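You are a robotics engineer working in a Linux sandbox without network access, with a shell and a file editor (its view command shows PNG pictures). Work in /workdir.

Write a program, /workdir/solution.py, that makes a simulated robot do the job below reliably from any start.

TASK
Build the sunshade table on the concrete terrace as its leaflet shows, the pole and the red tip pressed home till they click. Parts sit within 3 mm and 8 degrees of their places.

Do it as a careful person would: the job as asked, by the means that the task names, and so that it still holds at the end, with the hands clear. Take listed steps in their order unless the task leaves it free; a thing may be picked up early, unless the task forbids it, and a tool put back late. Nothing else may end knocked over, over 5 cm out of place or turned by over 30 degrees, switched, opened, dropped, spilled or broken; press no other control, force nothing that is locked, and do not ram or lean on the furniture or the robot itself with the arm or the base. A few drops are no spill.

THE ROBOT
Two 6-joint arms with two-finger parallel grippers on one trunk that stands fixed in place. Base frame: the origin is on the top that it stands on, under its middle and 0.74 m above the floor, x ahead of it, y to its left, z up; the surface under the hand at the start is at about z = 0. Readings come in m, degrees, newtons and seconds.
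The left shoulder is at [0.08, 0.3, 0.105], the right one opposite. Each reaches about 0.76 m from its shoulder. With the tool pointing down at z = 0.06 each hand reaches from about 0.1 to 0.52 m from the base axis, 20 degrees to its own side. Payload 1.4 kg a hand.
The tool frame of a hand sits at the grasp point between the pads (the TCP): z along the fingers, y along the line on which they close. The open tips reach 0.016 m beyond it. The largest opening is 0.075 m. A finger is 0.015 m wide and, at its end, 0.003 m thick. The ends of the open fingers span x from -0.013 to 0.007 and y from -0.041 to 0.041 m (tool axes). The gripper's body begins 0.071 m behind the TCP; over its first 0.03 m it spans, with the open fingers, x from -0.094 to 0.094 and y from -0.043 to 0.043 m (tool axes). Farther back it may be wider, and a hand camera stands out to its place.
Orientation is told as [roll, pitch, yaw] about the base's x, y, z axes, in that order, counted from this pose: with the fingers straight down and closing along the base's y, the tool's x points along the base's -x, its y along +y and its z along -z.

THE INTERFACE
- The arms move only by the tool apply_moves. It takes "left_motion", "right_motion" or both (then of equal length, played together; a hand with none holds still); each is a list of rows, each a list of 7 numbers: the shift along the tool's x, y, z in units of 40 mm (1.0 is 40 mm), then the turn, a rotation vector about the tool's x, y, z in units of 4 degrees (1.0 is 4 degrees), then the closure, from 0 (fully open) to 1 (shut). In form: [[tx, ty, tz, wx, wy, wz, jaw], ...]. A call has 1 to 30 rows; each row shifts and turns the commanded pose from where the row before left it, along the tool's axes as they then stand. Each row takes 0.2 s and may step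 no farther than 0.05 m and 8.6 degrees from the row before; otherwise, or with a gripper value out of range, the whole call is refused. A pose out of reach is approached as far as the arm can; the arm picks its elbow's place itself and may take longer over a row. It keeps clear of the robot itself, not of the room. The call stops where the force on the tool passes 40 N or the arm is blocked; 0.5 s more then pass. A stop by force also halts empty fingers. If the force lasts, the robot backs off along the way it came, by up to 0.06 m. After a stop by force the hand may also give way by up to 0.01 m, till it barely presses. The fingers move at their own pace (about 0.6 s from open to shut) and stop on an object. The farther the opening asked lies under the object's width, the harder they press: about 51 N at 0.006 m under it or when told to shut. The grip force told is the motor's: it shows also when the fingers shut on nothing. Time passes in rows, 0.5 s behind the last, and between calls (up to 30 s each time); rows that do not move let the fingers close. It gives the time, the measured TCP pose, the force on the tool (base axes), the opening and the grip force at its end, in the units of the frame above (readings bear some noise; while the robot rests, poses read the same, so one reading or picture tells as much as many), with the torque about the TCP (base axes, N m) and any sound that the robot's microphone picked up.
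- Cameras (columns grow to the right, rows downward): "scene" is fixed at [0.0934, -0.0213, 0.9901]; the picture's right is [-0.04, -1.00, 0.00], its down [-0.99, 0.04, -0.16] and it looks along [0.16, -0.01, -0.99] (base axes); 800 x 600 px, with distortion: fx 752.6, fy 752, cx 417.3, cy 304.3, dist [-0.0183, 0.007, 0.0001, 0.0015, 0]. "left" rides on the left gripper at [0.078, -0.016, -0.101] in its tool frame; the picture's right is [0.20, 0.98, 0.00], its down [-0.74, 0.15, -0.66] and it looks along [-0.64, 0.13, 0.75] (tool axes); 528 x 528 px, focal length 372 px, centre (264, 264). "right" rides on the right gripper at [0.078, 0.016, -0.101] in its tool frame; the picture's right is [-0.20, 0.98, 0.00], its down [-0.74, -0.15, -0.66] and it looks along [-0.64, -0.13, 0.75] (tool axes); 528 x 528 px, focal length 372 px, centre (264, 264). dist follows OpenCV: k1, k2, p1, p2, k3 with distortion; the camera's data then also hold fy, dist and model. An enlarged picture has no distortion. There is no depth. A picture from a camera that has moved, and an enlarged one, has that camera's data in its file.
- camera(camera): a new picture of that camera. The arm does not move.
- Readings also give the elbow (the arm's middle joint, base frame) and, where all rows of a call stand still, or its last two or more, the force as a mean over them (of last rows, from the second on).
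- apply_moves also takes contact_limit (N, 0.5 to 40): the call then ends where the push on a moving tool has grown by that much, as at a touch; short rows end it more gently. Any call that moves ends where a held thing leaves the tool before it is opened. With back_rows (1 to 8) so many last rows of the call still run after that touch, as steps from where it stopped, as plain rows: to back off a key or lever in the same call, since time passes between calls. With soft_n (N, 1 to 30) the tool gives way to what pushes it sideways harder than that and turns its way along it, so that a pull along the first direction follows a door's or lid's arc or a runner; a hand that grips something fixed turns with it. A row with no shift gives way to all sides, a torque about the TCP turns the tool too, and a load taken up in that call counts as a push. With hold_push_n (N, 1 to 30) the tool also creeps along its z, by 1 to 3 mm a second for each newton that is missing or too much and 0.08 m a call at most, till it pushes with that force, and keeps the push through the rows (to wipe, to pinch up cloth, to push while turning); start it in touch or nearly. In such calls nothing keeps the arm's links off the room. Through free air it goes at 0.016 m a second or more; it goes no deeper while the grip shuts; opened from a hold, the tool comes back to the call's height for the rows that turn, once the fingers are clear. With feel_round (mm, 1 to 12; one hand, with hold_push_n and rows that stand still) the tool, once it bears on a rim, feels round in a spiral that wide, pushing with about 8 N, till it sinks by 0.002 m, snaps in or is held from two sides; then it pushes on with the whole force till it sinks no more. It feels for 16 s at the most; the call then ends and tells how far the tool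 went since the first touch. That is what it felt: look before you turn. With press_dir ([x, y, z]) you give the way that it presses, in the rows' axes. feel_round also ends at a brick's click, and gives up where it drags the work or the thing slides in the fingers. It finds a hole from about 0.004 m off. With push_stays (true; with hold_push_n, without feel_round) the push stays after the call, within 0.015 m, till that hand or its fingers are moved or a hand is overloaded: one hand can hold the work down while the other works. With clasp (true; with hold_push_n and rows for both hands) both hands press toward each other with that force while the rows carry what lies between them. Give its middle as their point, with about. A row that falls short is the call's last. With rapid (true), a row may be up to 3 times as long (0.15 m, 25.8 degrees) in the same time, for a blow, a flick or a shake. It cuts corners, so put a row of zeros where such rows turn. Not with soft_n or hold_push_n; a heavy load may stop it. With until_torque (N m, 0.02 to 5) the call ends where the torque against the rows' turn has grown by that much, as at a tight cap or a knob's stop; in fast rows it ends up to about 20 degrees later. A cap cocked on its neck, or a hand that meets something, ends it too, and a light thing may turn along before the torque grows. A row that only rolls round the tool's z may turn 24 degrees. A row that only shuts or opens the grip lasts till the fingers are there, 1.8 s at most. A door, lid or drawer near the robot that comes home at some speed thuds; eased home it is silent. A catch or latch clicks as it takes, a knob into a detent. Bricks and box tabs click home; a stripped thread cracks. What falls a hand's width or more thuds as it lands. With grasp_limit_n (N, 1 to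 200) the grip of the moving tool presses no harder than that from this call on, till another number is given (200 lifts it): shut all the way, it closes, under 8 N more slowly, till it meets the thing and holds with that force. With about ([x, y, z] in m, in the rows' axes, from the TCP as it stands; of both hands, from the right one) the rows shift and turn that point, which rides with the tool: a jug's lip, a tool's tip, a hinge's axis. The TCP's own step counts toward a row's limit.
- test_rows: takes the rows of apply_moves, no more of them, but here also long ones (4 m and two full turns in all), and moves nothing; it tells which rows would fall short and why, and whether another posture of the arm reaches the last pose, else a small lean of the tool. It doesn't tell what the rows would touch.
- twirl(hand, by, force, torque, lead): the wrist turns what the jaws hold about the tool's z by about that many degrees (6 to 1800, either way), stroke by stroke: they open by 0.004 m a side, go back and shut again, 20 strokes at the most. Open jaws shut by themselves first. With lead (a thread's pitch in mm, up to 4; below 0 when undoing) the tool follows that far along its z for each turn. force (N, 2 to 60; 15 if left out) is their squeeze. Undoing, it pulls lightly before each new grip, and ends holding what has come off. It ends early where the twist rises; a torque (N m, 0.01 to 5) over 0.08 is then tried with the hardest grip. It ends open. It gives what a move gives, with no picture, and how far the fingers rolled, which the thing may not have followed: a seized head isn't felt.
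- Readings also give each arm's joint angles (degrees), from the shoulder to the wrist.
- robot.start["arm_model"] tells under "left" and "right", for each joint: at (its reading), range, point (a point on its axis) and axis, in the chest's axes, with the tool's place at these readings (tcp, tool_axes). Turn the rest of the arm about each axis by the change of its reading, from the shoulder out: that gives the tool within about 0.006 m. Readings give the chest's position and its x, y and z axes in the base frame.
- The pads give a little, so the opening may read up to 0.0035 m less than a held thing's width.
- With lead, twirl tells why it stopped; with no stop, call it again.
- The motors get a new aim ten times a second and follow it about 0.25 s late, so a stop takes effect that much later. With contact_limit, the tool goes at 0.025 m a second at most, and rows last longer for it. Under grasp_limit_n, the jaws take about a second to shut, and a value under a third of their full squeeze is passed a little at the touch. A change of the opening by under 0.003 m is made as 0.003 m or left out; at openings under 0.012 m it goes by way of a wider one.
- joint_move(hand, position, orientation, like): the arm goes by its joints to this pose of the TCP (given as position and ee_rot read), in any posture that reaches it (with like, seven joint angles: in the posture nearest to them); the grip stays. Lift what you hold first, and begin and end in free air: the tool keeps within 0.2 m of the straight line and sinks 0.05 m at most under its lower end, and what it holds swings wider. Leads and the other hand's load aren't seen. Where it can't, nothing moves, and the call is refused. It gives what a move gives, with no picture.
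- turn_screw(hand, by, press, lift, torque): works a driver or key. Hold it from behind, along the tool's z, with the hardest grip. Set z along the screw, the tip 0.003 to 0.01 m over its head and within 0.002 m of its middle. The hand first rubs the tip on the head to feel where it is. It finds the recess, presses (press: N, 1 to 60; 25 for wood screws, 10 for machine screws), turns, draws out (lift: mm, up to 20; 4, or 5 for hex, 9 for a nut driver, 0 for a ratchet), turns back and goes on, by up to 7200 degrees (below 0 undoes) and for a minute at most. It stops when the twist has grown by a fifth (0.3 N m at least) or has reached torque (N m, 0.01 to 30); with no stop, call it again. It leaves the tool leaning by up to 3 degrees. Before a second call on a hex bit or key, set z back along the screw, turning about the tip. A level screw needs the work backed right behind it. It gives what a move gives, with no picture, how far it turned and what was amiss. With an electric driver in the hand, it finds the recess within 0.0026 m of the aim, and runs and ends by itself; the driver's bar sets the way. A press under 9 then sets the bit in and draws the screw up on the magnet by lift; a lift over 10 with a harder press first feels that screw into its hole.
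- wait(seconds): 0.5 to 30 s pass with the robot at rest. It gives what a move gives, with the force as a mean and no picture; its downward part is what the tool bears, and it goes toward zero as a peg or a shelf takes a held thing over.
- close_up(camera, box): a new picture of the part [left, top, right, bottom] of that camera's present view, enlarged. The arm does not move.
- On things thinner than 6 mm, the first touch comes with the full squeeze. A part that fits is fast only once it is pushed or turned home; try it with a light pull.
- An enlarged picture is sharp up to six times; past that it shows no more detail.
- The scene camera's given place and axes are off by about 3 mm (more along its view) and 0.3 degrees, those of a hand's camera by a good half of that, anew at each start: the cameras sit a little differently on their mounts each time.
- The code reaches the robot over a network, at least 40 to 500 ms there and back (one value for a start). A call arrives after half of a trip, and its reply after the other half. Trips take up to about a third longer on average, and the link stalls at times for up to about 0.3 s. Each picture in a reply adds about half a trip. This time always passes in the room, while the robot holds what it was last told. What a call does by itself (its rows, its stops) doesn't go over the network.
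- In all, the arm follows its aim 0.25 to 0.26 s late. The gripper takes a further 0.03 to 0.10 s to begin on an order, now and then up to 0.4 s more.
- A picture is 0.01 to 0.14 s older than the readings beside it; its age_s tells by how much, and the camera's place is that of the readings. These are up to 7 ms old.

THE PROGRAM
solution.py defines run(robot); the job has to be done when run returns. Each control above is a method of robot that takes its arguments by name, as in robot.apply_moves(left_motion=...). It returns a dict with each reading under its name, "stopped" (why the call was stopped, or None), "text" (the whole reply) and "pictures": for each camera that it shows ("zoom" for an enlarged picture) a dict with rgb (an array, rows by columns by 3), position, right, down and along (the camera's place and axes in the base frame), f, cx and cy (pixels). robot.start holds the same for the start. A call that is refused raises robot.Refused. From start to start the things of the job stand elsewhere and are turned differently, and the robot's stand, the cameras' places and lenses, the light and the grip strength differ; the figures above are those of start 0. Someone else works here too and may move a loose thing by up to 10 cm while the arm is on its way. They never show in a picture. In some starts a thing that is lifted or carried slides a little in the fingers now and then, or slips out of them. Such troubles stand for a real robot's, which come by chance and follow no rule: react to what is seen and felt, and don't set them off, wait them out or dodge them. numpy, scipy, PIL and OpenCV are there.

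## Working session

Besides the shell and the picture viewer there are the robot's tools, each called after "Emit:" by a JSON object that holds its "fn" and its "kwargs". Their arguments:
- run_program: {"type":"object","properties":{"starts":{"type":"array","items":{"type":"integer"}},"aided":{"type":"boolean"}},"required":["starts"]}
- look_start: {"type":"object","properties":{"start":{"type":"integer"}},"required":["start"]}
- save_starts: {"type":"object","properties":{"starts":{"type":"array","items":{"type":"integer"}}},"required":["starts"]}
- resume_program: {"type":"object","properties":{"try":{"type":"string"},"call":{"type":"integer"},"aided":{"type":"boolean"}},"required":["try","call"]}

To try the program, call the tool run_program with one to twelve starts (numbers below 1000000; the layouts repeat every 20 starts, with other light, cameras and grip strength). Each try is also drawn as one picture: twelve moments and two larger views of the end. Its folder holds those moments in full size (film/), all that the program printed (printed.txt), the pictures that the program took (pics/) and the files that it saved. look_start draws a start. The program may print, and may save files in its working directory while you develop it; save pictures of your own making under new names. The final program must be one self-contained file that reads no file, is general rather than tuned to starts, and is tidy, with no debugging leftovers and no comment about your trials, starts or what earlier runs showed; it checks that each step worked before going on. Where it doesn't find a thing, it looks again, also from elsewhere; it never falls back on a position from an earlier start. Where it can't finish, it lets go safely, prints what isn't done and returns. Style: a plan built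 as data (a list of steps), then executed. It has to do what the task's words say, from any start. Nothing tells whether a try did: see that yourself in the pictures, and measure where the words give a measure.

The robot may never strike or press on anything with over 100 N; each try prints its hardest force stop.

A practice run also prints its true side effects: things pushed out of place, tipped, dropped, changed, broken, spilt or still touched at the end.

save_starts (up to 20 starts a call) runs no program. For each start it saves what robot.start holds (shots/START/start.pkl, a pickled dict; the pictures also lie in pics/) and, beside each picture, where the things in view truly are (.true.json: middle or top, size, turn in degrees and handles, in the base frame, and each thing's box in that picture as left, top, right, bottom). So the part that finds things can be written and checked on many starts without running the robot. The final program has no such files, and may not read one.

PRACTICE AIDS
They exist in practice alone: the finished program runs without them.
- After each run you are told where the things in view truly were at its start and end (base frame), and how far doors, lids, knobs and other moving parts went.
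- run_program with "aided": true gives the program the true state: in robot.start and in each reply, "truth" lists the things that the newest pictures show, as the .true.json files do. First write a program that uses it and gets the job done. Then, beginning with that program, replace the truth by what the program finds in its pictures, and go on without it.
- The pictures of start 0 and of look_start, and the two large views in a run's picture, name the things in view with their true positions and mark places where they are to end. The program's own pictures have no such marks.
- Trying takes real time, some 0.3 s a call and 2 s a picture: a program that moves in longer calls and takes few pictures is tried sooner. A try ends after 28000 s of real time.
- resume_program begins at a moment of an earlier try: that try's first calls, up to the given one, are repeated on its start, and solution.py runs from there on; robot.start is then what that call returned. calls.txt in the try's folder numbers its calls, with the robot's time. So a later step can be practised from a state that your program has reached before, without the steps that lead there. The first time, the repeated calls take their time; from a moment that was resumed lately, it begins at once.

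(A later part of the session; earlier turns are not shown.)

```bash
cd /workdir; ls; ls runs | tail -5; ls runs/017_start4; wc -l src/*.py; cat runs/017_start4/log.txt | head -200
```

```text
build.py
dev
pics
runs
shots
solution.py
src
start0
view
015_start25
016_start2
016_start25
016_start3
017_start4
calls.txt
film
film.png
log.txt
pics
printed.txt
rec.pkl
snap
solution.py
trace.txt
   22 src/00_head.py
   87 src/10_math.py
  136 src/20_shapes.py
  131 src/25_kit.py
  200 src/30_vision.py
   69 src/40_chain.py
  228 src/42_arm.py
  107 src/50_room.py
  168 src/60_setup.py
  128 src/65_find.py
  161 src/70_grasp.py
  148 src/75_sight.py
  182 src/80_build.py
 1767 total
[11 9s] cal left [-49.4  -3.7  81.8  75.5   1.    1.6] edges 0.88 490 pred [  2.6 -22.5  15.2] [-2.3 -3.4 -1.9]
[13 10s] cal left [-23.3 -32.9 127.   41.4  31.3 -85.5] edges 0.89 485 pred [-5.3  1.3 -3.1] [0.2 0.2 0.1]
[17 11s] cal left [-63.6 -33.7 124.6  43.  -10.8  93. ] edges 0.90 483 pred [ 1.9 -0.4  1.3] [-0.  -0.4  0.1]
[20 12s] cal left [-76.4  10.1  84.5  70.4 -39.4 -87.3] edges 0.91 490 pred [2.1 1.8 2.4] [-0.1 -0.3  0.2]
[22 13s] cal left [-18.8  19.7  67.   90.4  37.8 -63.9] edges 0.76 487 pred [-0.7  0.4  0. ] [-0.2  0.2  0.1]
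[25 14s] cal left [-12.3  -3.7  84.2  87.7  39.   54.7] edges 0.84 490 pred [ 0.3 -0.5 -0.1] [-0.1 -0.1  0. ]
[28 15s] cal left [-77.2  14.   71.3  83.5 -27.7  62.9] edges 0.90 480 pred [0.9 0.  0.2] [-0.   0.1  0. ]
[31 16s] cal left [-50.2 -16.8  98.1  63.8   0.4 -84.7] edges 0.86 484 pred [ 0.5 -0.7  0.5] [-0.   0.1 -0. ]
[33 16s] cal left [-48.8  36.7  42.6  92.8  -1.8 -44.7] edges 0.95 477 pred [0.4 0.4 0.3] [0.1 0.1 0.1]
[33 16s] errors [19.1  4.7 -6.2] [ 0.5 -0.1  0.1  0.2  0.  -0.2  3.9  0.6 -2.1] [-2.4 -0.1 -1.6] [ 0.  -0.1 -0.1] 0.21061344410628338 [1.1 0.9 0.9]
[37 18s] cal right [36.5 13.3 62.6 93.  -7.9 12.7] edges 0.94 490 pred [  1.2 -16.   -5.3] [-3.4  0.2  4.1]
[40 18s] cal right [ 63.6 -32.1 119.   58.2  20.3 -59.2] edges 0.94 490 pred [4.  2.9 3.6] [-0.  -0.6 -0.7]
[42 19s] cal right [  4.2 -28.9 118.9  64.1 -40.6   7.4] edges 0.91 490 pred [-0.4 -1.5  0.2] [-0.1  0.3 -0.1]
[44 20s] cal right [ 53.9 -32.8 124.3  50.   16.9  82.9] edges 0.96 479 pred [ 2.5 -2.1  1.6] [ 0.  -0.4 -0.3]
[48 21s] cal right [ 40.1  10.3  82.6  76.6 -15.5 -96.3] edges 0.97 460 pred [ 0.9 -0.6 -0. ] [ 0.1  0.1 -0.1]
[51 22s] cal right [70.7  8.3 76.6 90.2 35.5 88.7] edges 0.95 490 pred [ 0.1 -0.7  0.1] [0.1 0.  0. ]
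[55 23s] cal right [ 74.7  19.   68.8  94.4  35.  -54.2] edges 0.95 477 pred [-0.  -0.4 -0.4] [-0.2  0.1  0.2]
[59 23s] cal right [ 24.  -15.4 111.5  59.  -18.6  93.5] edges 0.94 473 pred [ 0.4 -0.4 -0.3] [ 0.2  0.1 -0. ]
[62 24s] cal right [  4.3   6.5  82.7  93.6 -41.2 -43.1] edges 0.91 490 pred [-0.8  0.4  0.4] [-0.1  0.1 -0.1]
[62 24s] errors [ -3.4 -10.3  -7.1] [-1.  -0.6 -0.3 -0.  -0.2  0.1 -2.8 -3.1  4.6] [ 1.   0.3 -2.3] [-0.1 -0.1 -0.1] 0.08247381002133997 [1.2 1.2 1.3]
[63 24s] ===== left stool
[64 24s] terrace [-0.1  0.6  0. ] -0.5 deg 0.55 312
[64 24s]   MISSING large canopy
[64 24s]   MISSING small canopy
[65 25s]   support round table top 0.99 0.97 102
[65 25s]   at round table top [ 48.7 150.1  15.2] tilt 0.2 
[66 26s]   support left stool 0.28 0.71 129
[66 26s]   MISSING left stool
[67 27s]   support right stool 0.28 0.71 130
[67 27s]   MISSING right stool
[67 27s]   MISSING short blue sleeve
[68 28s]   support long pink sleeve 0.75 0.88 122
[68 28s]   at long pink sleeve [ 18.2 233.4  14. ] tilt 89.1 
[69 29s]   support red tip 0.94 0.83 95
[69 29s]   at red tip [ 10.7 338.5   6.8] tilt 89.9 
[70 29s]   support bamboo pole 0.96 0.77 198
[70 29s]   at bamboo pole [ 53.4 241.5  83.2] tilt 0.1 
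[73 30s] terrace [-0.3 -0.6  0. ] 0.4 deg 0.58 462
[73 30s]   MISSING large canopy
[73 30s]   MISSING small canopy
[74 31s]   support left stool 0.34 0.70 129
[74 31s]   MISSING left stool
[75 32s]   support right stool 0.33 0.70 128
[75 32s]   MISSING right stool
[76 33s]   support short blue sleeve 1.00 0.70 91
[76 33s]   at short blue sleeve [-98.3 -70.2  20.7] tilt 0.7 
[78 34s] terrace [-0.4  0.1 -0. ] 1.0 deg 0.58 131
[78 34s]   MISSING large canopy
[78 34s]   MISSING small canopy
[79 36s]   support left stool 0.83 0.84 140
[79 36s]   at left stool [  37.4 -284.    24.2] tilt 1.5 
[80 37s]   support right stool 0.31 0.70 129
[80 37s]   MISSING right stool
[82 38s] plan left stool right 0.6
[85 39s]   relook [ 0.9 -2.8  2.1]
[85 39s]   support left stool 0.97 0.91 131
[92 39s]   gripped right width 26.7 of 28.0 left 0.3
[97 39s]   support left stool 0.91 0.59 116
[97 39s]   in hand [0.3 0.7 0.3] [ 0.2 -0.5 -0.1] width 26.7
[101 41s]   support left stool 0.75 0.84 131
[101 41s]   in hand [-1.8 -0.4  3.4] [-0.5  1.2  0.1] width 26.7
[104 43s]   line up [ 0.   0.5 10.8] tilt [1.1 0.5] drift [-1.7 -0.5 -0.6] ways [-137.4  127.4] [[87, 99], [76, 93]]
[139 44s]   measured [0.  0.  4.9] tilt [0.2 0.3] turn 0.1
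[139 44s]   support left stool 0.75 0.79 59
[139 44s]   entered, left -0.2
[141 44s]   lowered, left 0.1 drop 0 lever 27
[147 46s]   measured [-0.3  0.1 -1.8] tilt [1.8 0.8] turn -0.0
[147 46s]   support left stool 0.90 0.80 94
[147 46s] ===== right stool
[152 48s] terrace [0.7 0.4 0. ] -1.2 deg 0.60 246
[152 48s]   MISSING large canopy
[152 48s]   MISSING small canopy
[153 50s]   support right stool 0.33 0.69 128
[153 50s]   MISSING right stool
[156 50s] terrace [-0.2 -0.5  0. ] 0.1 deg 0.59 430
[156 51s]   MISSING large canopy
[156 51s]   MISSING small canopy
[157 53s]   support right stool 0.85 0.80 138
[157 53s]   at right stool [-104.1 -196.5   24.5] tilt 1.1 
[159 53s] terrace [-0.7  0.3  0. ] 1.7 deg 0.62 130
[159 54s]   MISSING large canopy
[159 54s]   MISSING small canopy
[161 55s] plan right stool right 0.6
[165 55s]   relook [-0.1 -1.9  0.3]
[165 55s]   support right stool 0.95 0.89 126
[172 55s]   gripped right width 27.1 of 28.0 left 0.0
[177 56s]   support right stool 0.98 0.84 120
[177 56s]   in hand [ 1.   0.8 -0.4] [-0.5 -0.7  0.1] width 27.1
[181 58s]   support right stool 0.95 0.89 126
[181 58s]   in hand [-0.1 -0.   0.1] [-0.   0.1  0. ] width 27.1
[185 60s]   line up [ 0.3  1.9 11.3] tilt [ 0.4 -0.3] drift [-0.2  0.5 -0.3] ways [-138.2  159.5] [[96, 97], [76, 97]]
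[222 61s]   measured [0.  0.3 5.6] tilt [-0.8  1.1] turn -0.1
[222 61s]   support right stool 0.83 0.77 50
[222 61s]   entered, left 0.2
[223 61s]   lowered, left -0.0 drop 0 lever 14
[229 62s]   measured [-0.2  0.  -2. ] tilt [1.9 0.5] turn 0.0
[229 62s]   support right stool 0.91 0.83 95
[229 62s] ===== bamboo pole
[233 65s] terrace [0.9 0.2 0. ] -1.6 deg 0.54 246
[233 65s]   MISSING large canopy
[233 65s]   MISSING small canopy
[236 66s] terrace [-0.1 -0.3  0. ] -0.0 deg 0.55 404
[236 66s]   MISSING large canopy
[236 66s]   MISSING small canopy
[238 67s] terrace [-0.6  0.4  0. ] 1.2 deg 0.55 115
[238 67s]   MISSING large canopy
[238 67s]   MISSING small canopy
[240 68s] plan bamboo pole left 4.6
[244 69s]   relook [ 4.5  0.2 -1.7]
[244 69s]   support bamboo pole 0.88 0.90 194
[258 69s]   gripped left width 6.9 of 8.0 left 0.6
[263 70s]   support bamboo pole 0.90 0.78 185
[263 70s]   in hand [-2.2  1.2  4.8] [-0.   2.5  0. ] width 6.6
[267 71s]   support bamboo pole 0.84 0.78 200
[267 71s]   in hand [ 1.  -0.   2.3] [-0.1 -0.5  0.1] width 6.6
[272 76s]   line up [-0.7  4.8 10. ] tilt [0.1 1.3] drift [-0.4  1.9  0.6] ways [  91.3 -170.4] [[88, 99], [88, 99]]
[304 77s]   measured [-0.1  2.5  9. ] tilt [-0.2  0.1] turn 0.2
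[304 77s]   support bamboo pole 1.00 0.74 128
[304 77s]   entered, left 0.9
[304 77s] TROUBLE the bamboo pole has not found its way in
[307 77s] ===== bamboo pole
[313 80s]   support bamboo pole 0.86 0.82 196
[313 80s]   in hand [ 1.   0.6 10.3] [ 0.  -0.4 -0. ] width 6.6
[315 81s]   line up [-0.5  0.3  8.5] tilt [ 0.3 -0.4] drift [-0.3  3.9  4.5] ways [ 89.4 161.7] [[90, 64], [83, 98]]
[341 82s]   measured [-1.1  0.3  8.9] tilt [0.7 0.7] turn 0.1
[341 82s]   support bamboo pole 0.93 0.86 73
[341 82s]   entered, left 0.7
[344 82s]   lowered, left 0.6 drop 0 lever 41
[352 82s] TEXT ['heard: snap'] None
[362 83s]   measured [ 0.1  0.4 -1.4] tilt [0.5 1.2] turn -0.0
[362 83s]   support bamboo pole 1.00 0.85 129
[369 85s]   relook [ 3.1  0.2 -1.1]
[369 85s]   support bamboo pole 0.96 0.85 194
[375 85s]   gripped left width 6.9 of 8.0 left -0.2
[375 85s]   lever 41
[394 86s]   measured [ -1.4  10.1 -30.8] tilt [-0.  -2.6] turn 0.8
[394 86s]   support bamboo pole 1.00 0.84 60
[394 86s] ===== short blue sleeve
[398 88s] terrace [0.5 0.6 0. ] -1.4 deg 0.50 228
[398 88s]   MISSING large canopy
[398 88s]   MISSING small canopy
[401 89s] terrace [-0.4 -0.3  0. ] 0.1 deg 0.50 383
[401 89s]   MISSING large canopy
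[401 89s]   MISSING small canopy
[403 89s] terrace [-0.6  0.4  0. ] 1.2 deg 0.59 115
[403 90s]   MISSING large canopy
[403 90s]   MISSING small canopy
[405 92s] plan short blue sleeve right 4.1
[410 93s]   relook [-1.1 -0.4  0.3]
[410 93s]   support short blue sleeve 1.00 0.88 65
[417 93s]   gripped right width 14.9 of 16.0 left -0.9
[424 93s]   support short blue sleeve 1.00 0.41 55
[424 93s]   in hand [0.3 0.6 1.4] [0.1 0.1 0.1] width 14.9
[428 94s]   support short blue sleeve 1.00 0.44 55
[428 94s]   in hand [-0.1 -0.1  0.2] [ 0. -0.  0.] width 14.9
[432 95s]   line up [-1.7 -0.4 11.7] tilt [0.1 0.5] drift [-1.2  0.3  1.3] ways [91.4] [[100, 0], [85, 90]]
[435 95s]   line up [-1.6 -0.2 11.8] tilt [0.1 0.5] drift [-1.2  0.5  1.3] ways [ 91.4 117.6] [[100, 0], [85, 92], [93, 93]]
[437 96s]   line up [-1.6 -0.3 11.9] tilt [0.1 0.6] drift [-1.1  0.4  1.3] ways [ 91.4 117.6 108.7] [[100, 0], [85, 90], [93, 93], [82, 92]]
[439 96s]   line up [-1.6 -0.3 11.9] tilt [0.1 0.5] drift [-1.   0.4  1.3] ways [ 91.4 117.6 108.7  92.3] [[100, 0], [86, 90], [93, 91], [82, 92], [84, 89]]
[439 96s] TROUBLE the short blue sleeve and its seat are not seen from two sides
[440 96s] ===== short blue sleeve
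[445 97s]   support short blue sleeve 1.00 0.49 55
[445 97s]   in hand [-0.3 -0.1  0.4] [ 0.  -0.1  0. ] width 14.9
[448 97s]   line up [-0.  -0.6 12.1] tilt [ 0.1 -0.1] drift [-0.4 -1.4  0.7] ways [110.] [[100, 0], [89, 89]]
[450 98s]   line up [-0.8  1.7 12.2] tilt [ 0.  -0.1] drift [-1.2  0.9  0.7] ways [110.   93.6] [[100, 0], [87, 91], [85, 89]]
[453 99s]   line up [-0.3  0.3 12. ] tilt [ 0.2 -0.3] drift [-0.6 -0.7  0.4] ways [110.  110.6] [[100, 0], [85, 91], [0, 0], [86, 89]]
[455 99s]   line up [-0.9  1.9 12.1] tilt [ 0.1 -0.2] drift [-1.3  0.9  0.5] ways [110.   93.7 110.6  94. ] [[100, 0], [88, 92], [87, 91], [88, 89], [86, 92]]
[455 99s] TROUBLE the short blue sleeve and its seat are not seen from two sides
[455 99s] ===== short blue sleeve
[460 100s]   support short blue sleeve 1.00 0.55 54
[460 100s]   in hand [-0.2 -0.1  0.3] [ 0.1 -0.1  0.1] width 14.9
[464 100s]   line up [ 0.   0.5 10.6] tilt [ 0.1 -0.3] drift [-1.4 -0.4  0.9] ways [115.2] [[100, 0], [91, 93]]
[466 101s]   line up [ 0.   0.7 10.6] tilt [-0.  -0.2] drift [-1.4 -0.2  0.7] ways [115.2  96.3] [[100, 0], [89, 91], [87, 93]]
[468 102s]   line up [-0.   0.9 10.7] tilt [-0.  0.] drift [-1.4  0.1  0.7] ways [115.2  96.3 104.1] [[100, 0], [89, 92], [88, 94], [87, 94]]
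[470 102s]   line up [ 0.1  0.2 10.6] tilt [-0.  0.] drift [-1.2 -0.5  0.6] ways [115.2 115.7] [[100, 0], [89, 90], [0, 100], [0, 100], [86, 93]]
[470 102s] TROUBLE the short blue sleeve and its seat are not seen from two sides
[472 102s] ===== short blue sleeve
[478 103s]   support short blue sleeve 1.00 0.56 55
[478 103s]   in hand [-0.4 -0.1  0.5] [-0.  -0.1  0. ] width 14.9
[482 104s]   line up [ 1.1  0.8 13. ] tilt [-0.1 -0.7] drift [-1.4 -1.3 -1.2] ways [88.3] [[100, 0], [84, 89]]
[484 104s]   line up [ 1.9  1.1 14. ] tilt [-0.2 -0.7] drift [-0.6 -1.  -0.4] ways [118.2] [[100, 0], [94, 89], [93, 95]]
[487 105s]   line up [ 1.1  2.6 14.2] tilt [-0.  -0.7] drift [-1.6  0.5 -0.3] ways [ 88.2 118.2 102.3] [[100, 0], [61, 90], [97, 95], [85, 91]]
[489 106s]   line up [ 1.   3.  14.2] tilt [ 0.1 -0.7] drift [-2.3  0.8 -0.4] ways [ 88.3 118.2 102.3  89.5] [[100, 0], [63, 92], [85, 93], [83, 91], [87, 91]]
[489 106s] TROUBLE the short blue sleeve and its seat are not seen from two sides
```

```bash
cd /workdir; cat src/00_head.py src/10_math.py src/20_shapes.py src/25_kit.py
```

```text
"""Builds the toy sunshade table on its terrace, step by step as the leaflet shows.

Everything is measured in pictures: the scene camera finds the things, the hand cameras
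calibrate the arms on the terrace and line each part up with its seat.  Lengths are in
metres and angles in radians unless a name says otherwise.
"""
from collections import namedtuple

import cv2
import numpy as np
from scipy.optimize import least_squares
from scipy.spatial.transform import Rotation

MM = 1e-3
DEG = np.pi / 180
HANDS = ('left', 'right')
EX, EY, EZ = np.eye(3)


class Trouble(Exception):
    """An attempt at a step did not work."""


# ---------------------------------------------------------------- poses

def norm(v):
    return np.linalg.norm(v, axis=-1)


def unit(v):
    return v / (norm(v)[..., None] + 1e-12)


def turn(vector):
    return Rotation.from_rotvec(vector).as_matrix()


def turn_of(matrix):
    return Rotation.from_matrix(matrix).as_rotvec()


def about(axis, angle):
    """Rotations about the x (0), y (1) or z (2) axis."""
    i, j = (axis + 1) % 3, (axis + 2) % 3
    out = np.zeros(np.shape(angle) + (3, 3))
    out[..., axis, axis] = 1
    out[..., i, i] = out[..., j, j] = np.cos(angle)
    out[..., j, i] = np.sin(angle)
    out[..., i, j] = -np.sin(angle)
    return out


def pose(rotation=np.eye(3), place=(0, 0, 0)):
    shape = np.broadcast_shapes(np.shape(rotation)[:-2], np.shape(place)[:-1])
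    out = np.zeros(shape + (4, 4))
    out[..., :3, :3], out[..., :3, 3], out[..., 3, 3] = rotation, place, 1
    return out


def shift(x=0.0, y=0.0, z=0.0):
    return pose(place=np.stack(np.broadcast_arrays(x, y, z), -1))


def spin(angle):
    return pose(about(2, angle))


def twist(x):
    return pose(turn(x[..., 3:]), x[..., :3])


def inverse(frame):
    back = np.swapaxes(frame[..., :3, :3], -1, -2)
    return pose(back, -(back @ frame[..., :3, 3:])[..., 0])


def carry(frame, points):
    """Points (n, 3) given in a frame, or in each of many frames, in the parent's axes."""
    return points @ np.swapaxes(frame[..., :3, :3], -1, -2) + frame[..., None, :3, 3]


def aligning(a, b):
    """The smallest rotation that takes direction a to direction b."""
    axis = np.cross(a, b)
    return turn(unit(axis) * np.arctan2(norm(axis), np.dot(a, b)))


def heading(v):
    return np.arctan2(v[..., 1], v[..., 0])


def wrap(angle, period=2 * np.pi):
    return (angle + period / 2) % period - period / 2


def combine(*values):
    """All combinations of the given values, as one flat array for each."""
    return [a.ravel() for a in np.meshgrid(*values, indexing='ij')]


def tool_reading(reply, hand):
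    tilt = Rotation.from_euler('xyz', reply[hand + '_ee_rot'], degrees=True).as_matrix()
    return pose(tilt @ about(1, np.pi), reply[hand + '_position'])


def camera_reading(picture):
    axes = np.column_stack([picture[k] for k in ('right', 'down', 'along')])
    return pose(turn(turn_of(axes)), picture['position'])


# ---------------------------------------------------------------- shapes
# An edge is a row: point, direction, and 1 for a thin dark line or 0 for a step in colour.

def segment(a, b, spacing, thin=0):
    a, b = np.asarray(a, float), np.asarray(b, float)
    n = max(2, int(norm(b - a) / spacing))
    along = (np.arange(n)[:, None] + 0.5) / n
    return np.c_[a + along * (b - a), np.tile(unit(b - a), (n, 1)), np.full(n, thin)]


def loop(corners, spacing, thin=0):
    return np.vstack([segment(a, b, spacing, thin) for a, b in zip(corners, np.roll(corners, -1, 0))])


def circle(radius, z, y=0.0, spacing=2.5 * MM):
    n = int(np.clip(2 * np.pi * radius / spacing, 8, 48))
    c, s = np.cos(np.arange(n) * 2 * np.pi / n), np.sin(np.arange(n) * 2 * np.pi / n)
    return np.c_[radius * c, y + radius * s, np.full(n, z), -s, c, np.zeros((n, 2))]


class Box:
    """A block between two corners (mm); its upper rim and any marks show as edges."""

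    colours = ()

    def __init__(self, low, high, spacing=4, marks=()):
        self.low, self.high = np.array(low) * MM, np.array(high) * MM
        (x0, y0, _), (x1, y1, z) = self.low, self.high
        rim = loop([(x0, y0, z), (x1, y0, z), (x1, y1, z), (x0, y1, z)], spacing * MM)
        self.fixed_edges = np.vstack([rim, *marks])
        self.skin = np.transpose(combine(*zip(self.low, self.high)))

    def distance(self, points):
        out = np.maximum(self.low - points, points - self.high)
        return norm(np.maximum(out, 0)) + np.minimum(out.max(-1), 0)

    def inside(self, points, depth):
        return np.maximum(self.low - points, points - self.high).max(-1) < -depth

    def edges(self, eye):
        return self.fixed_edges


class Lathe:
    """A round thing on its z axis; its profile and the rings that show are (radius, height) in mm.

    colours are (name, from, to) bands of height.  With star, it has that polygon as its lowest rim.
    """

    def __init__(self, profile, rings=(), colours=(), star=None):
        self.profile = np.array(profile) * MM
        self.radius, self.height = self.profile.max(0)
        self.low = np.array([-self.radius, -self.radius, 0])
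        self.high = np.array([self.radius, self.radius, self.height])
        self.border = np.vstack([(0, 0), self.profile, (0, self.height)])
        self.sides = list(zip(self.profile[:-1], self.profile[1:]))
        rims = [circle(*ring, spacing=1.5 * MM) for ring in np.array(rings or profile) * MM]
        if star is not None:
            rims.append(loop(np.array(star) * MM, 3 * MM))
            self.sides = self.sides[-1:]
        self.fixed_edges = np.vstack(rims)
        spacing = max(3 * MM, self.radius / 6)
        nodes = np.vstack([segment((*a, 0), (*b, 0), spacing)[:, :2]
                           for a, b in zip(self.border[:-1], self.border[1:])])
        self.skin = np.vstack([circle(r, z, spacing=spacing)[:, :3] for r, z in nodes])
        self.colours = [(name, self.skin[(self.skin[:, 2] >= a * MM) & (self.skin[:, 2] <= b * MM)])
                        for name, a, b in colours]

    def width(self, z):
        return 2 * np.interp(z, self.profile[:, 1], self.profile[:, 0], left=-1, right=-1)

    def distance(self, points):
        r, z = np.hypot(points[..., 0], points[..., 1]), points[..., 2]
        nearest = np.inf
        for (r0, z0), (dr, dz) in zip(self.border, np.diff(self.border, axis=0)):
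            t = np.clip(((r - r0) * dr + (z - z0) * dz) / (dr * dr + dz * dz), 0, 1)
            nearest = np.minimum(nearest, np.hypot(r - r0 - t * dr, z - z0 - t * dz))
        return np.where(2 * r < self.width(z), -nearest, nearest)

    def inside(self, points, depth):
        return self.distance(points) < -depth

    def edges(self, eye):
        out = [self.fixed_edges]
        for (r0, z0), (r1, z1) in self.sides:
            if z1 - z0 < 2 * MM:
                continue
            ratio = (r0 + (r1 - r0) * (eye[2] - z0) / (z1 - z0)) / (norm(eye[:2]) + 1e-9)
            for sign in (-1, 1) if abs(ratio) < 1 else ():
                way = about(2, heading(eye) + sign * np.arccos(ratio))[:, 0]
                out.append(segment(r0 * way + z0 * EZ, r1 * way + z1 * EZ, 1.5 * MM))
        return np.vstack(out)


class Thing:
    """A shape at a pose in the base frame."""

    def __init__(self, name, shape, frame=None):
        self.name, self.shape, self.pose = name, shape, frame

    @property
    def middle(self):
        return carry(self.pose, (self.shape.low + self.shape.high)[None] / 2)[0]

    def gap(self, centres, radii, weights=1, limit=60 * MM):
        """The least weighted clearance, up to a limit, of each set of balls from this thing."""
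        local = carry(inverse(self.pose), centres)
        gaps = np.maximum(self.shape.low - local, local - self.shape.high).max(-1) - radii
        near = gaps < limit
        gaps[near] = self.shape.distance(local[near]) - np.broadcast_to(radii, near.shape)[near]
        return np.minimum((gaps * weights).min(-1), limit)

    def hides(self, eye, points):
        local = carry(inverse(self.pose), np.vstack([eye, points]))
        rays = local[1:] - local[0] + 1e-12
        ends = (np.array([self.shape.low, self.shape.high])[:, None] - local[0]) / rays
        first, last = np.maximum(ends.min(0).max(1), 0), np.minimum(ends.max(0).min(1), 1)
        hit = first < last
        along = first[hit, None] + (last - first)[hit, None] * np.linspace(0.02, 0.98, 20)
        hit[hit] = self.shape.inside(local[0] + along[..., None] * rays[hit, None], 0.15 * MM).any(1)
        return hit


class Balls:
    """Balls (rows of centre and radius) that stand for an arm."""

    def __init__(self, balls):
        self.centres, self.radii = balls[:, :3], balls[:, 3]

    def hides(self, eye, points):
        to, rays = self.centres - eye, points - eye
        along = np.clip(rays @ to.T / (rays ** 2).sum(1)[:, None], 0, 1)
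        miss = norm(along[..., None] * rays[:, None] - to)
        return (miss < self.radii)[:, norm(to) > self.radii + 8 * MM].any(1)


# ---------------------------------------------------------------- the kit
# The terrace and what stands about it are given in the frame of the site: on the table
# under the terrace's middle, x toward the leaflet, y along the work board.

COLOURS = {  # hue and its spread in degrees, least and most saturation
    'yellow': (46, 10, 0.56, 2), 'white': (0, 400, -0.02, 0.3), 'wood': (36, 12, 0.33, 0.85), 'blue': (207, 25, 0.25, 2),
    'pink': (339, 17, 0.26, 0.8), 'lavender': (305, 80, 0.008, 0.22), 'red': (4, 15, 0.52, 2)}
SURFACES = ('table', 'board', 'terrace')
DECK = 24 * MM
POLE_TOP = 157 * MM
WELL = 48 * MM
POINTS = 9
BORE = 4.45


def terrace_marks():
    lines = [segment((x, -67 * MM, DECK), (x, 67 * MM, DECK), 4 * MM, 1) for x in np.arange(-40, 41, 20) * MM]
    lines += [segment((-52 * MM, y, DECK), (52 * MM, y, DECK), 4 * MM, 1) for y in np.arange(-50, 51, 20) * MM]
    lines, rims = np.vstack(lines), []
    for y, radius in (-WELL, 13.7 * MM), (0, 5.8 * MM), (WELL, 13.7 * MM):
        lines = lines[np.hypot(lines[:, 0], lines[:, 1] - y) > radius + 3 * MM]
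        rims.append(circle(radius, DECK, y))
    return rims + [lines]


def canopy(radius, notch_height, shoulder, height, colour):
    angles = np.arange(2 * POINTS) * np.pi / POINTS
    radii = np.tile([radius, 0.87 * radius], POINTS)
    star = np.c_[radii * np.cos(angles), radii * np.sin(angles), np.tile([0.7, notch_height], POINTS)]
    return Lathe([(radius, 0.5), (0.87 * radius, notch_height - 0.3), (8, shoulder), (8, height)],
                 [(8, shoulder), (8, height), (BORE, height)], [(colour, 3, height + 1)], star)


def tube(radius, height, colour):
    rings = [(r, z) for r in (BORE, radius) for z in (0, height)]
    return Lathe([(radius, 0), (radius, height)], rings, [(colour, -1, height + 1)])


TERRACE = Box((-55, -70, 6), (55, 70, 24), marks=terrace_marks())
BOARD = Box((-110, -300, 0), (130, 300, 6), 10)
STAND = Box((35, 222, 6), (75, 262, 24))
PEG = Lathe([(3.5, 0), (3.5, 10)])
PEGS = (-50, 135, 6), (-50, 205, 6), (50, 150, 6)
BOARD_COLOUR = np.array([186, 186, 172])
TABLE = Box((-2000, -2000, -50), (2000, 2000, 0), 1000)
WALL = Box((370, -2000, 0), (500, 2000, 2000), 1000)
POOLSIDE = Box((-90, -800, 0), (200, -480, 95), 1000)
OTHER_LEAFLET = Box((130, -1200, 0), (500, -440, 280), 1000)
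LEAFLET = Box((0, -210, -3), (305, 210, 0), 8)
LEAFLET_ROOM = Box((-5, -220, -15), (312, 220, 4), 1000)
LEAFLET_SLOPE = 60 * DEG
CLUTTER = Box((140, -500, 0), (700, 500, 60), 1000)
FOOT_PLATE = Box((-45, -125, 0), (45, 125, 22), 1000)
BOOM = Box((-300, -55, 0), (55, 55, 1000), 1000)


# holds: (height on the part's axis, place along the fingers) in mm, best first.  squeeze: grip force in N.
# leans: the tilts in degrees at which it can rest.  period: the turn in degrees after which it looks the same.
# two_way: both ends are alike.  holder: where the board keeps it, in mm.
Kind = namedtuple('Kind', 'shape holds squeeze leans period two_way holder', defaults=(10, False, None))

STOOL = Kind(Lathe([(10.9, 0), (12, 1.2), (12, 28.9), (14, 29), (14, 35.5), (12.5, 37)],
                   [(12, 1.2), (12, 28.9), (14, 29), (13.6, 36.3)], [('white', -1, 27), ('yellow', 29.5, 38)]),
             [(33, 7), (33, 10), (14, 7)], 20, (0, 86, 180))
POLE = Kind(Lathe([(2.8, 0), (4, 1.5), (4, 145.5), (2.8, 147)], colours=[('wood', -1, 148)]),
            [(134, 5), (110, 13)], 40, (90,), two_way=True, holder=(55, 242, 10))
SHORT_SLEEVE = Kind(tube(8, 30, 'blue'), [(21, 7), (21, 11), (21, 13)], 12, (0, 90), two_way=True)
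LONG_SLEEVE = Kind(tube(8, 50, 'pink'), [(40, 7), (38, 11), (38, 13)], 12, (0, 90), two_way=True)
TABLE_TOP = Kind(tube(27.8, 8, 'wood'), [(4, 10), (6, 13)], 20, (0,), two_way=True, holder=(50, 150, 11))
LARGE_CANOPY = Kind(canopy(64, 3.4, 25.4, 42, 'lavender'), [(37, 9), (38, 12)], 12, (0,), 360 // POINTS)
SMALL_CANOPY = Kind(canopy(34, 2, 13, 28, 'pink'), [(23, 9), (24, 12)], 12, (0,), 360 // POINTS)
TIP = Kind(Lathe([(7, 0), (7, 15), (3.9, 20), (1, 21)], [(4.3, 0), (7, 0), (7, 15), (3.9, 20)], [('red', -1, 22)]),
           [(9, 11), (9, 13)], 20, (0, 90))


class Part(Thing):
    """A part of the kit; seat is its pose on the terrace once it is built in."""

    def __init__(self, name, kind):
        super().__init__(name, kind.shape)
        self.kind, self.seat = kind, None

    @property
    def pivot(self):
        """The frame that it rocks about: at its foot if it stands, else at its middle."""
        return self.pose if self.pose[2, 2] > 0.7 else pose(self.pose[:3, :3], self.middle)

    @property
    def size(self):
        return norm(self.shape.high - self.shape.low)

    def resting(self):
        """Its poses at rest on the level z = 0, with its middle over the origin."""
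        frames = []
        for lean in self.kind.leans:
            turns = np.arange(0, 180 if self.kind.two_way else 360, 10) if lean % 180 else np.zeros(1)
            turns = np.arange(0, self.kind.period, 4) if self.kind.period > 10 else turns
            leaning = pose(about(1, lean * DEG)) @ shift(z=-self.shape.height / 2)
            frames += list(shift(z=-carry(leaning, self.shape.skin)[:, 2].min()) @ spin(turns * DEG) @ leaning)
        return np.array(frames)

    def leeway(self, shift_mm, tilt_deg):
        """Play for a fit: shifts along the base's axes, tilts and, for a canopy, its turn."""
        return [play([self], self.pivot, 0, (tilt_deg, tilt_deg, 4 * (self.kind.period > 10))),
                play([self], pose(place=self.middle), shift_mm, 0)]

    def rockings(self):
        """Its pose, and that pose tilted a little every way."""
        tilt, way = combine(np.array([3.5, 7]) * DEG, np.arange(0, 360, 45) * DEG)
        rocked = self.pivot @ spin(way) @ pose(about(1, tilt)) @ spin(-way)
        return [self.pose, *(rocked @ inverse(self.pivot) @ self.pose)]


# ---------------------------------------------------------------- the plan
# seat: y and z of the part's foot on the terrace, in mm.  mouth: the foot's height when the fit begins.
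# on_pole: it goes over the pole, not into the terrace.  press: it has to be pressed till it clicks.

Step = namedtuple('Step', 'name kind seat mouth on_pole press', defaults=(False, False))

PLAN = [
    Step('left stool', STOOL, (48, 12), 24),
    Step('right stool', STOOL, (-48, 12), 24),
    Step('bamboo pole', POLE, (0, 10), 24, press=True),
    Step('short blue sleeve', SHORT_SLEEVE, (0, 24), 157, on_pole=True),
    Step('round table top', TABLE_TOP, (0, 54), 157, on_pole=True),
    Step('long pink sleeve', LONG_SLEEVE, (0, 62), 157, on_pole=True),
    Step('large canopy', LARGE_CANOPY, (0, 90), 135, on_pole=True),
    Step('small canopy', SMALL_CANOPY, (0, 121), 146, on_pole=True),
    Step('red tip', TIP, (0, 149), 157, on_pole=True, press=True),
]
```

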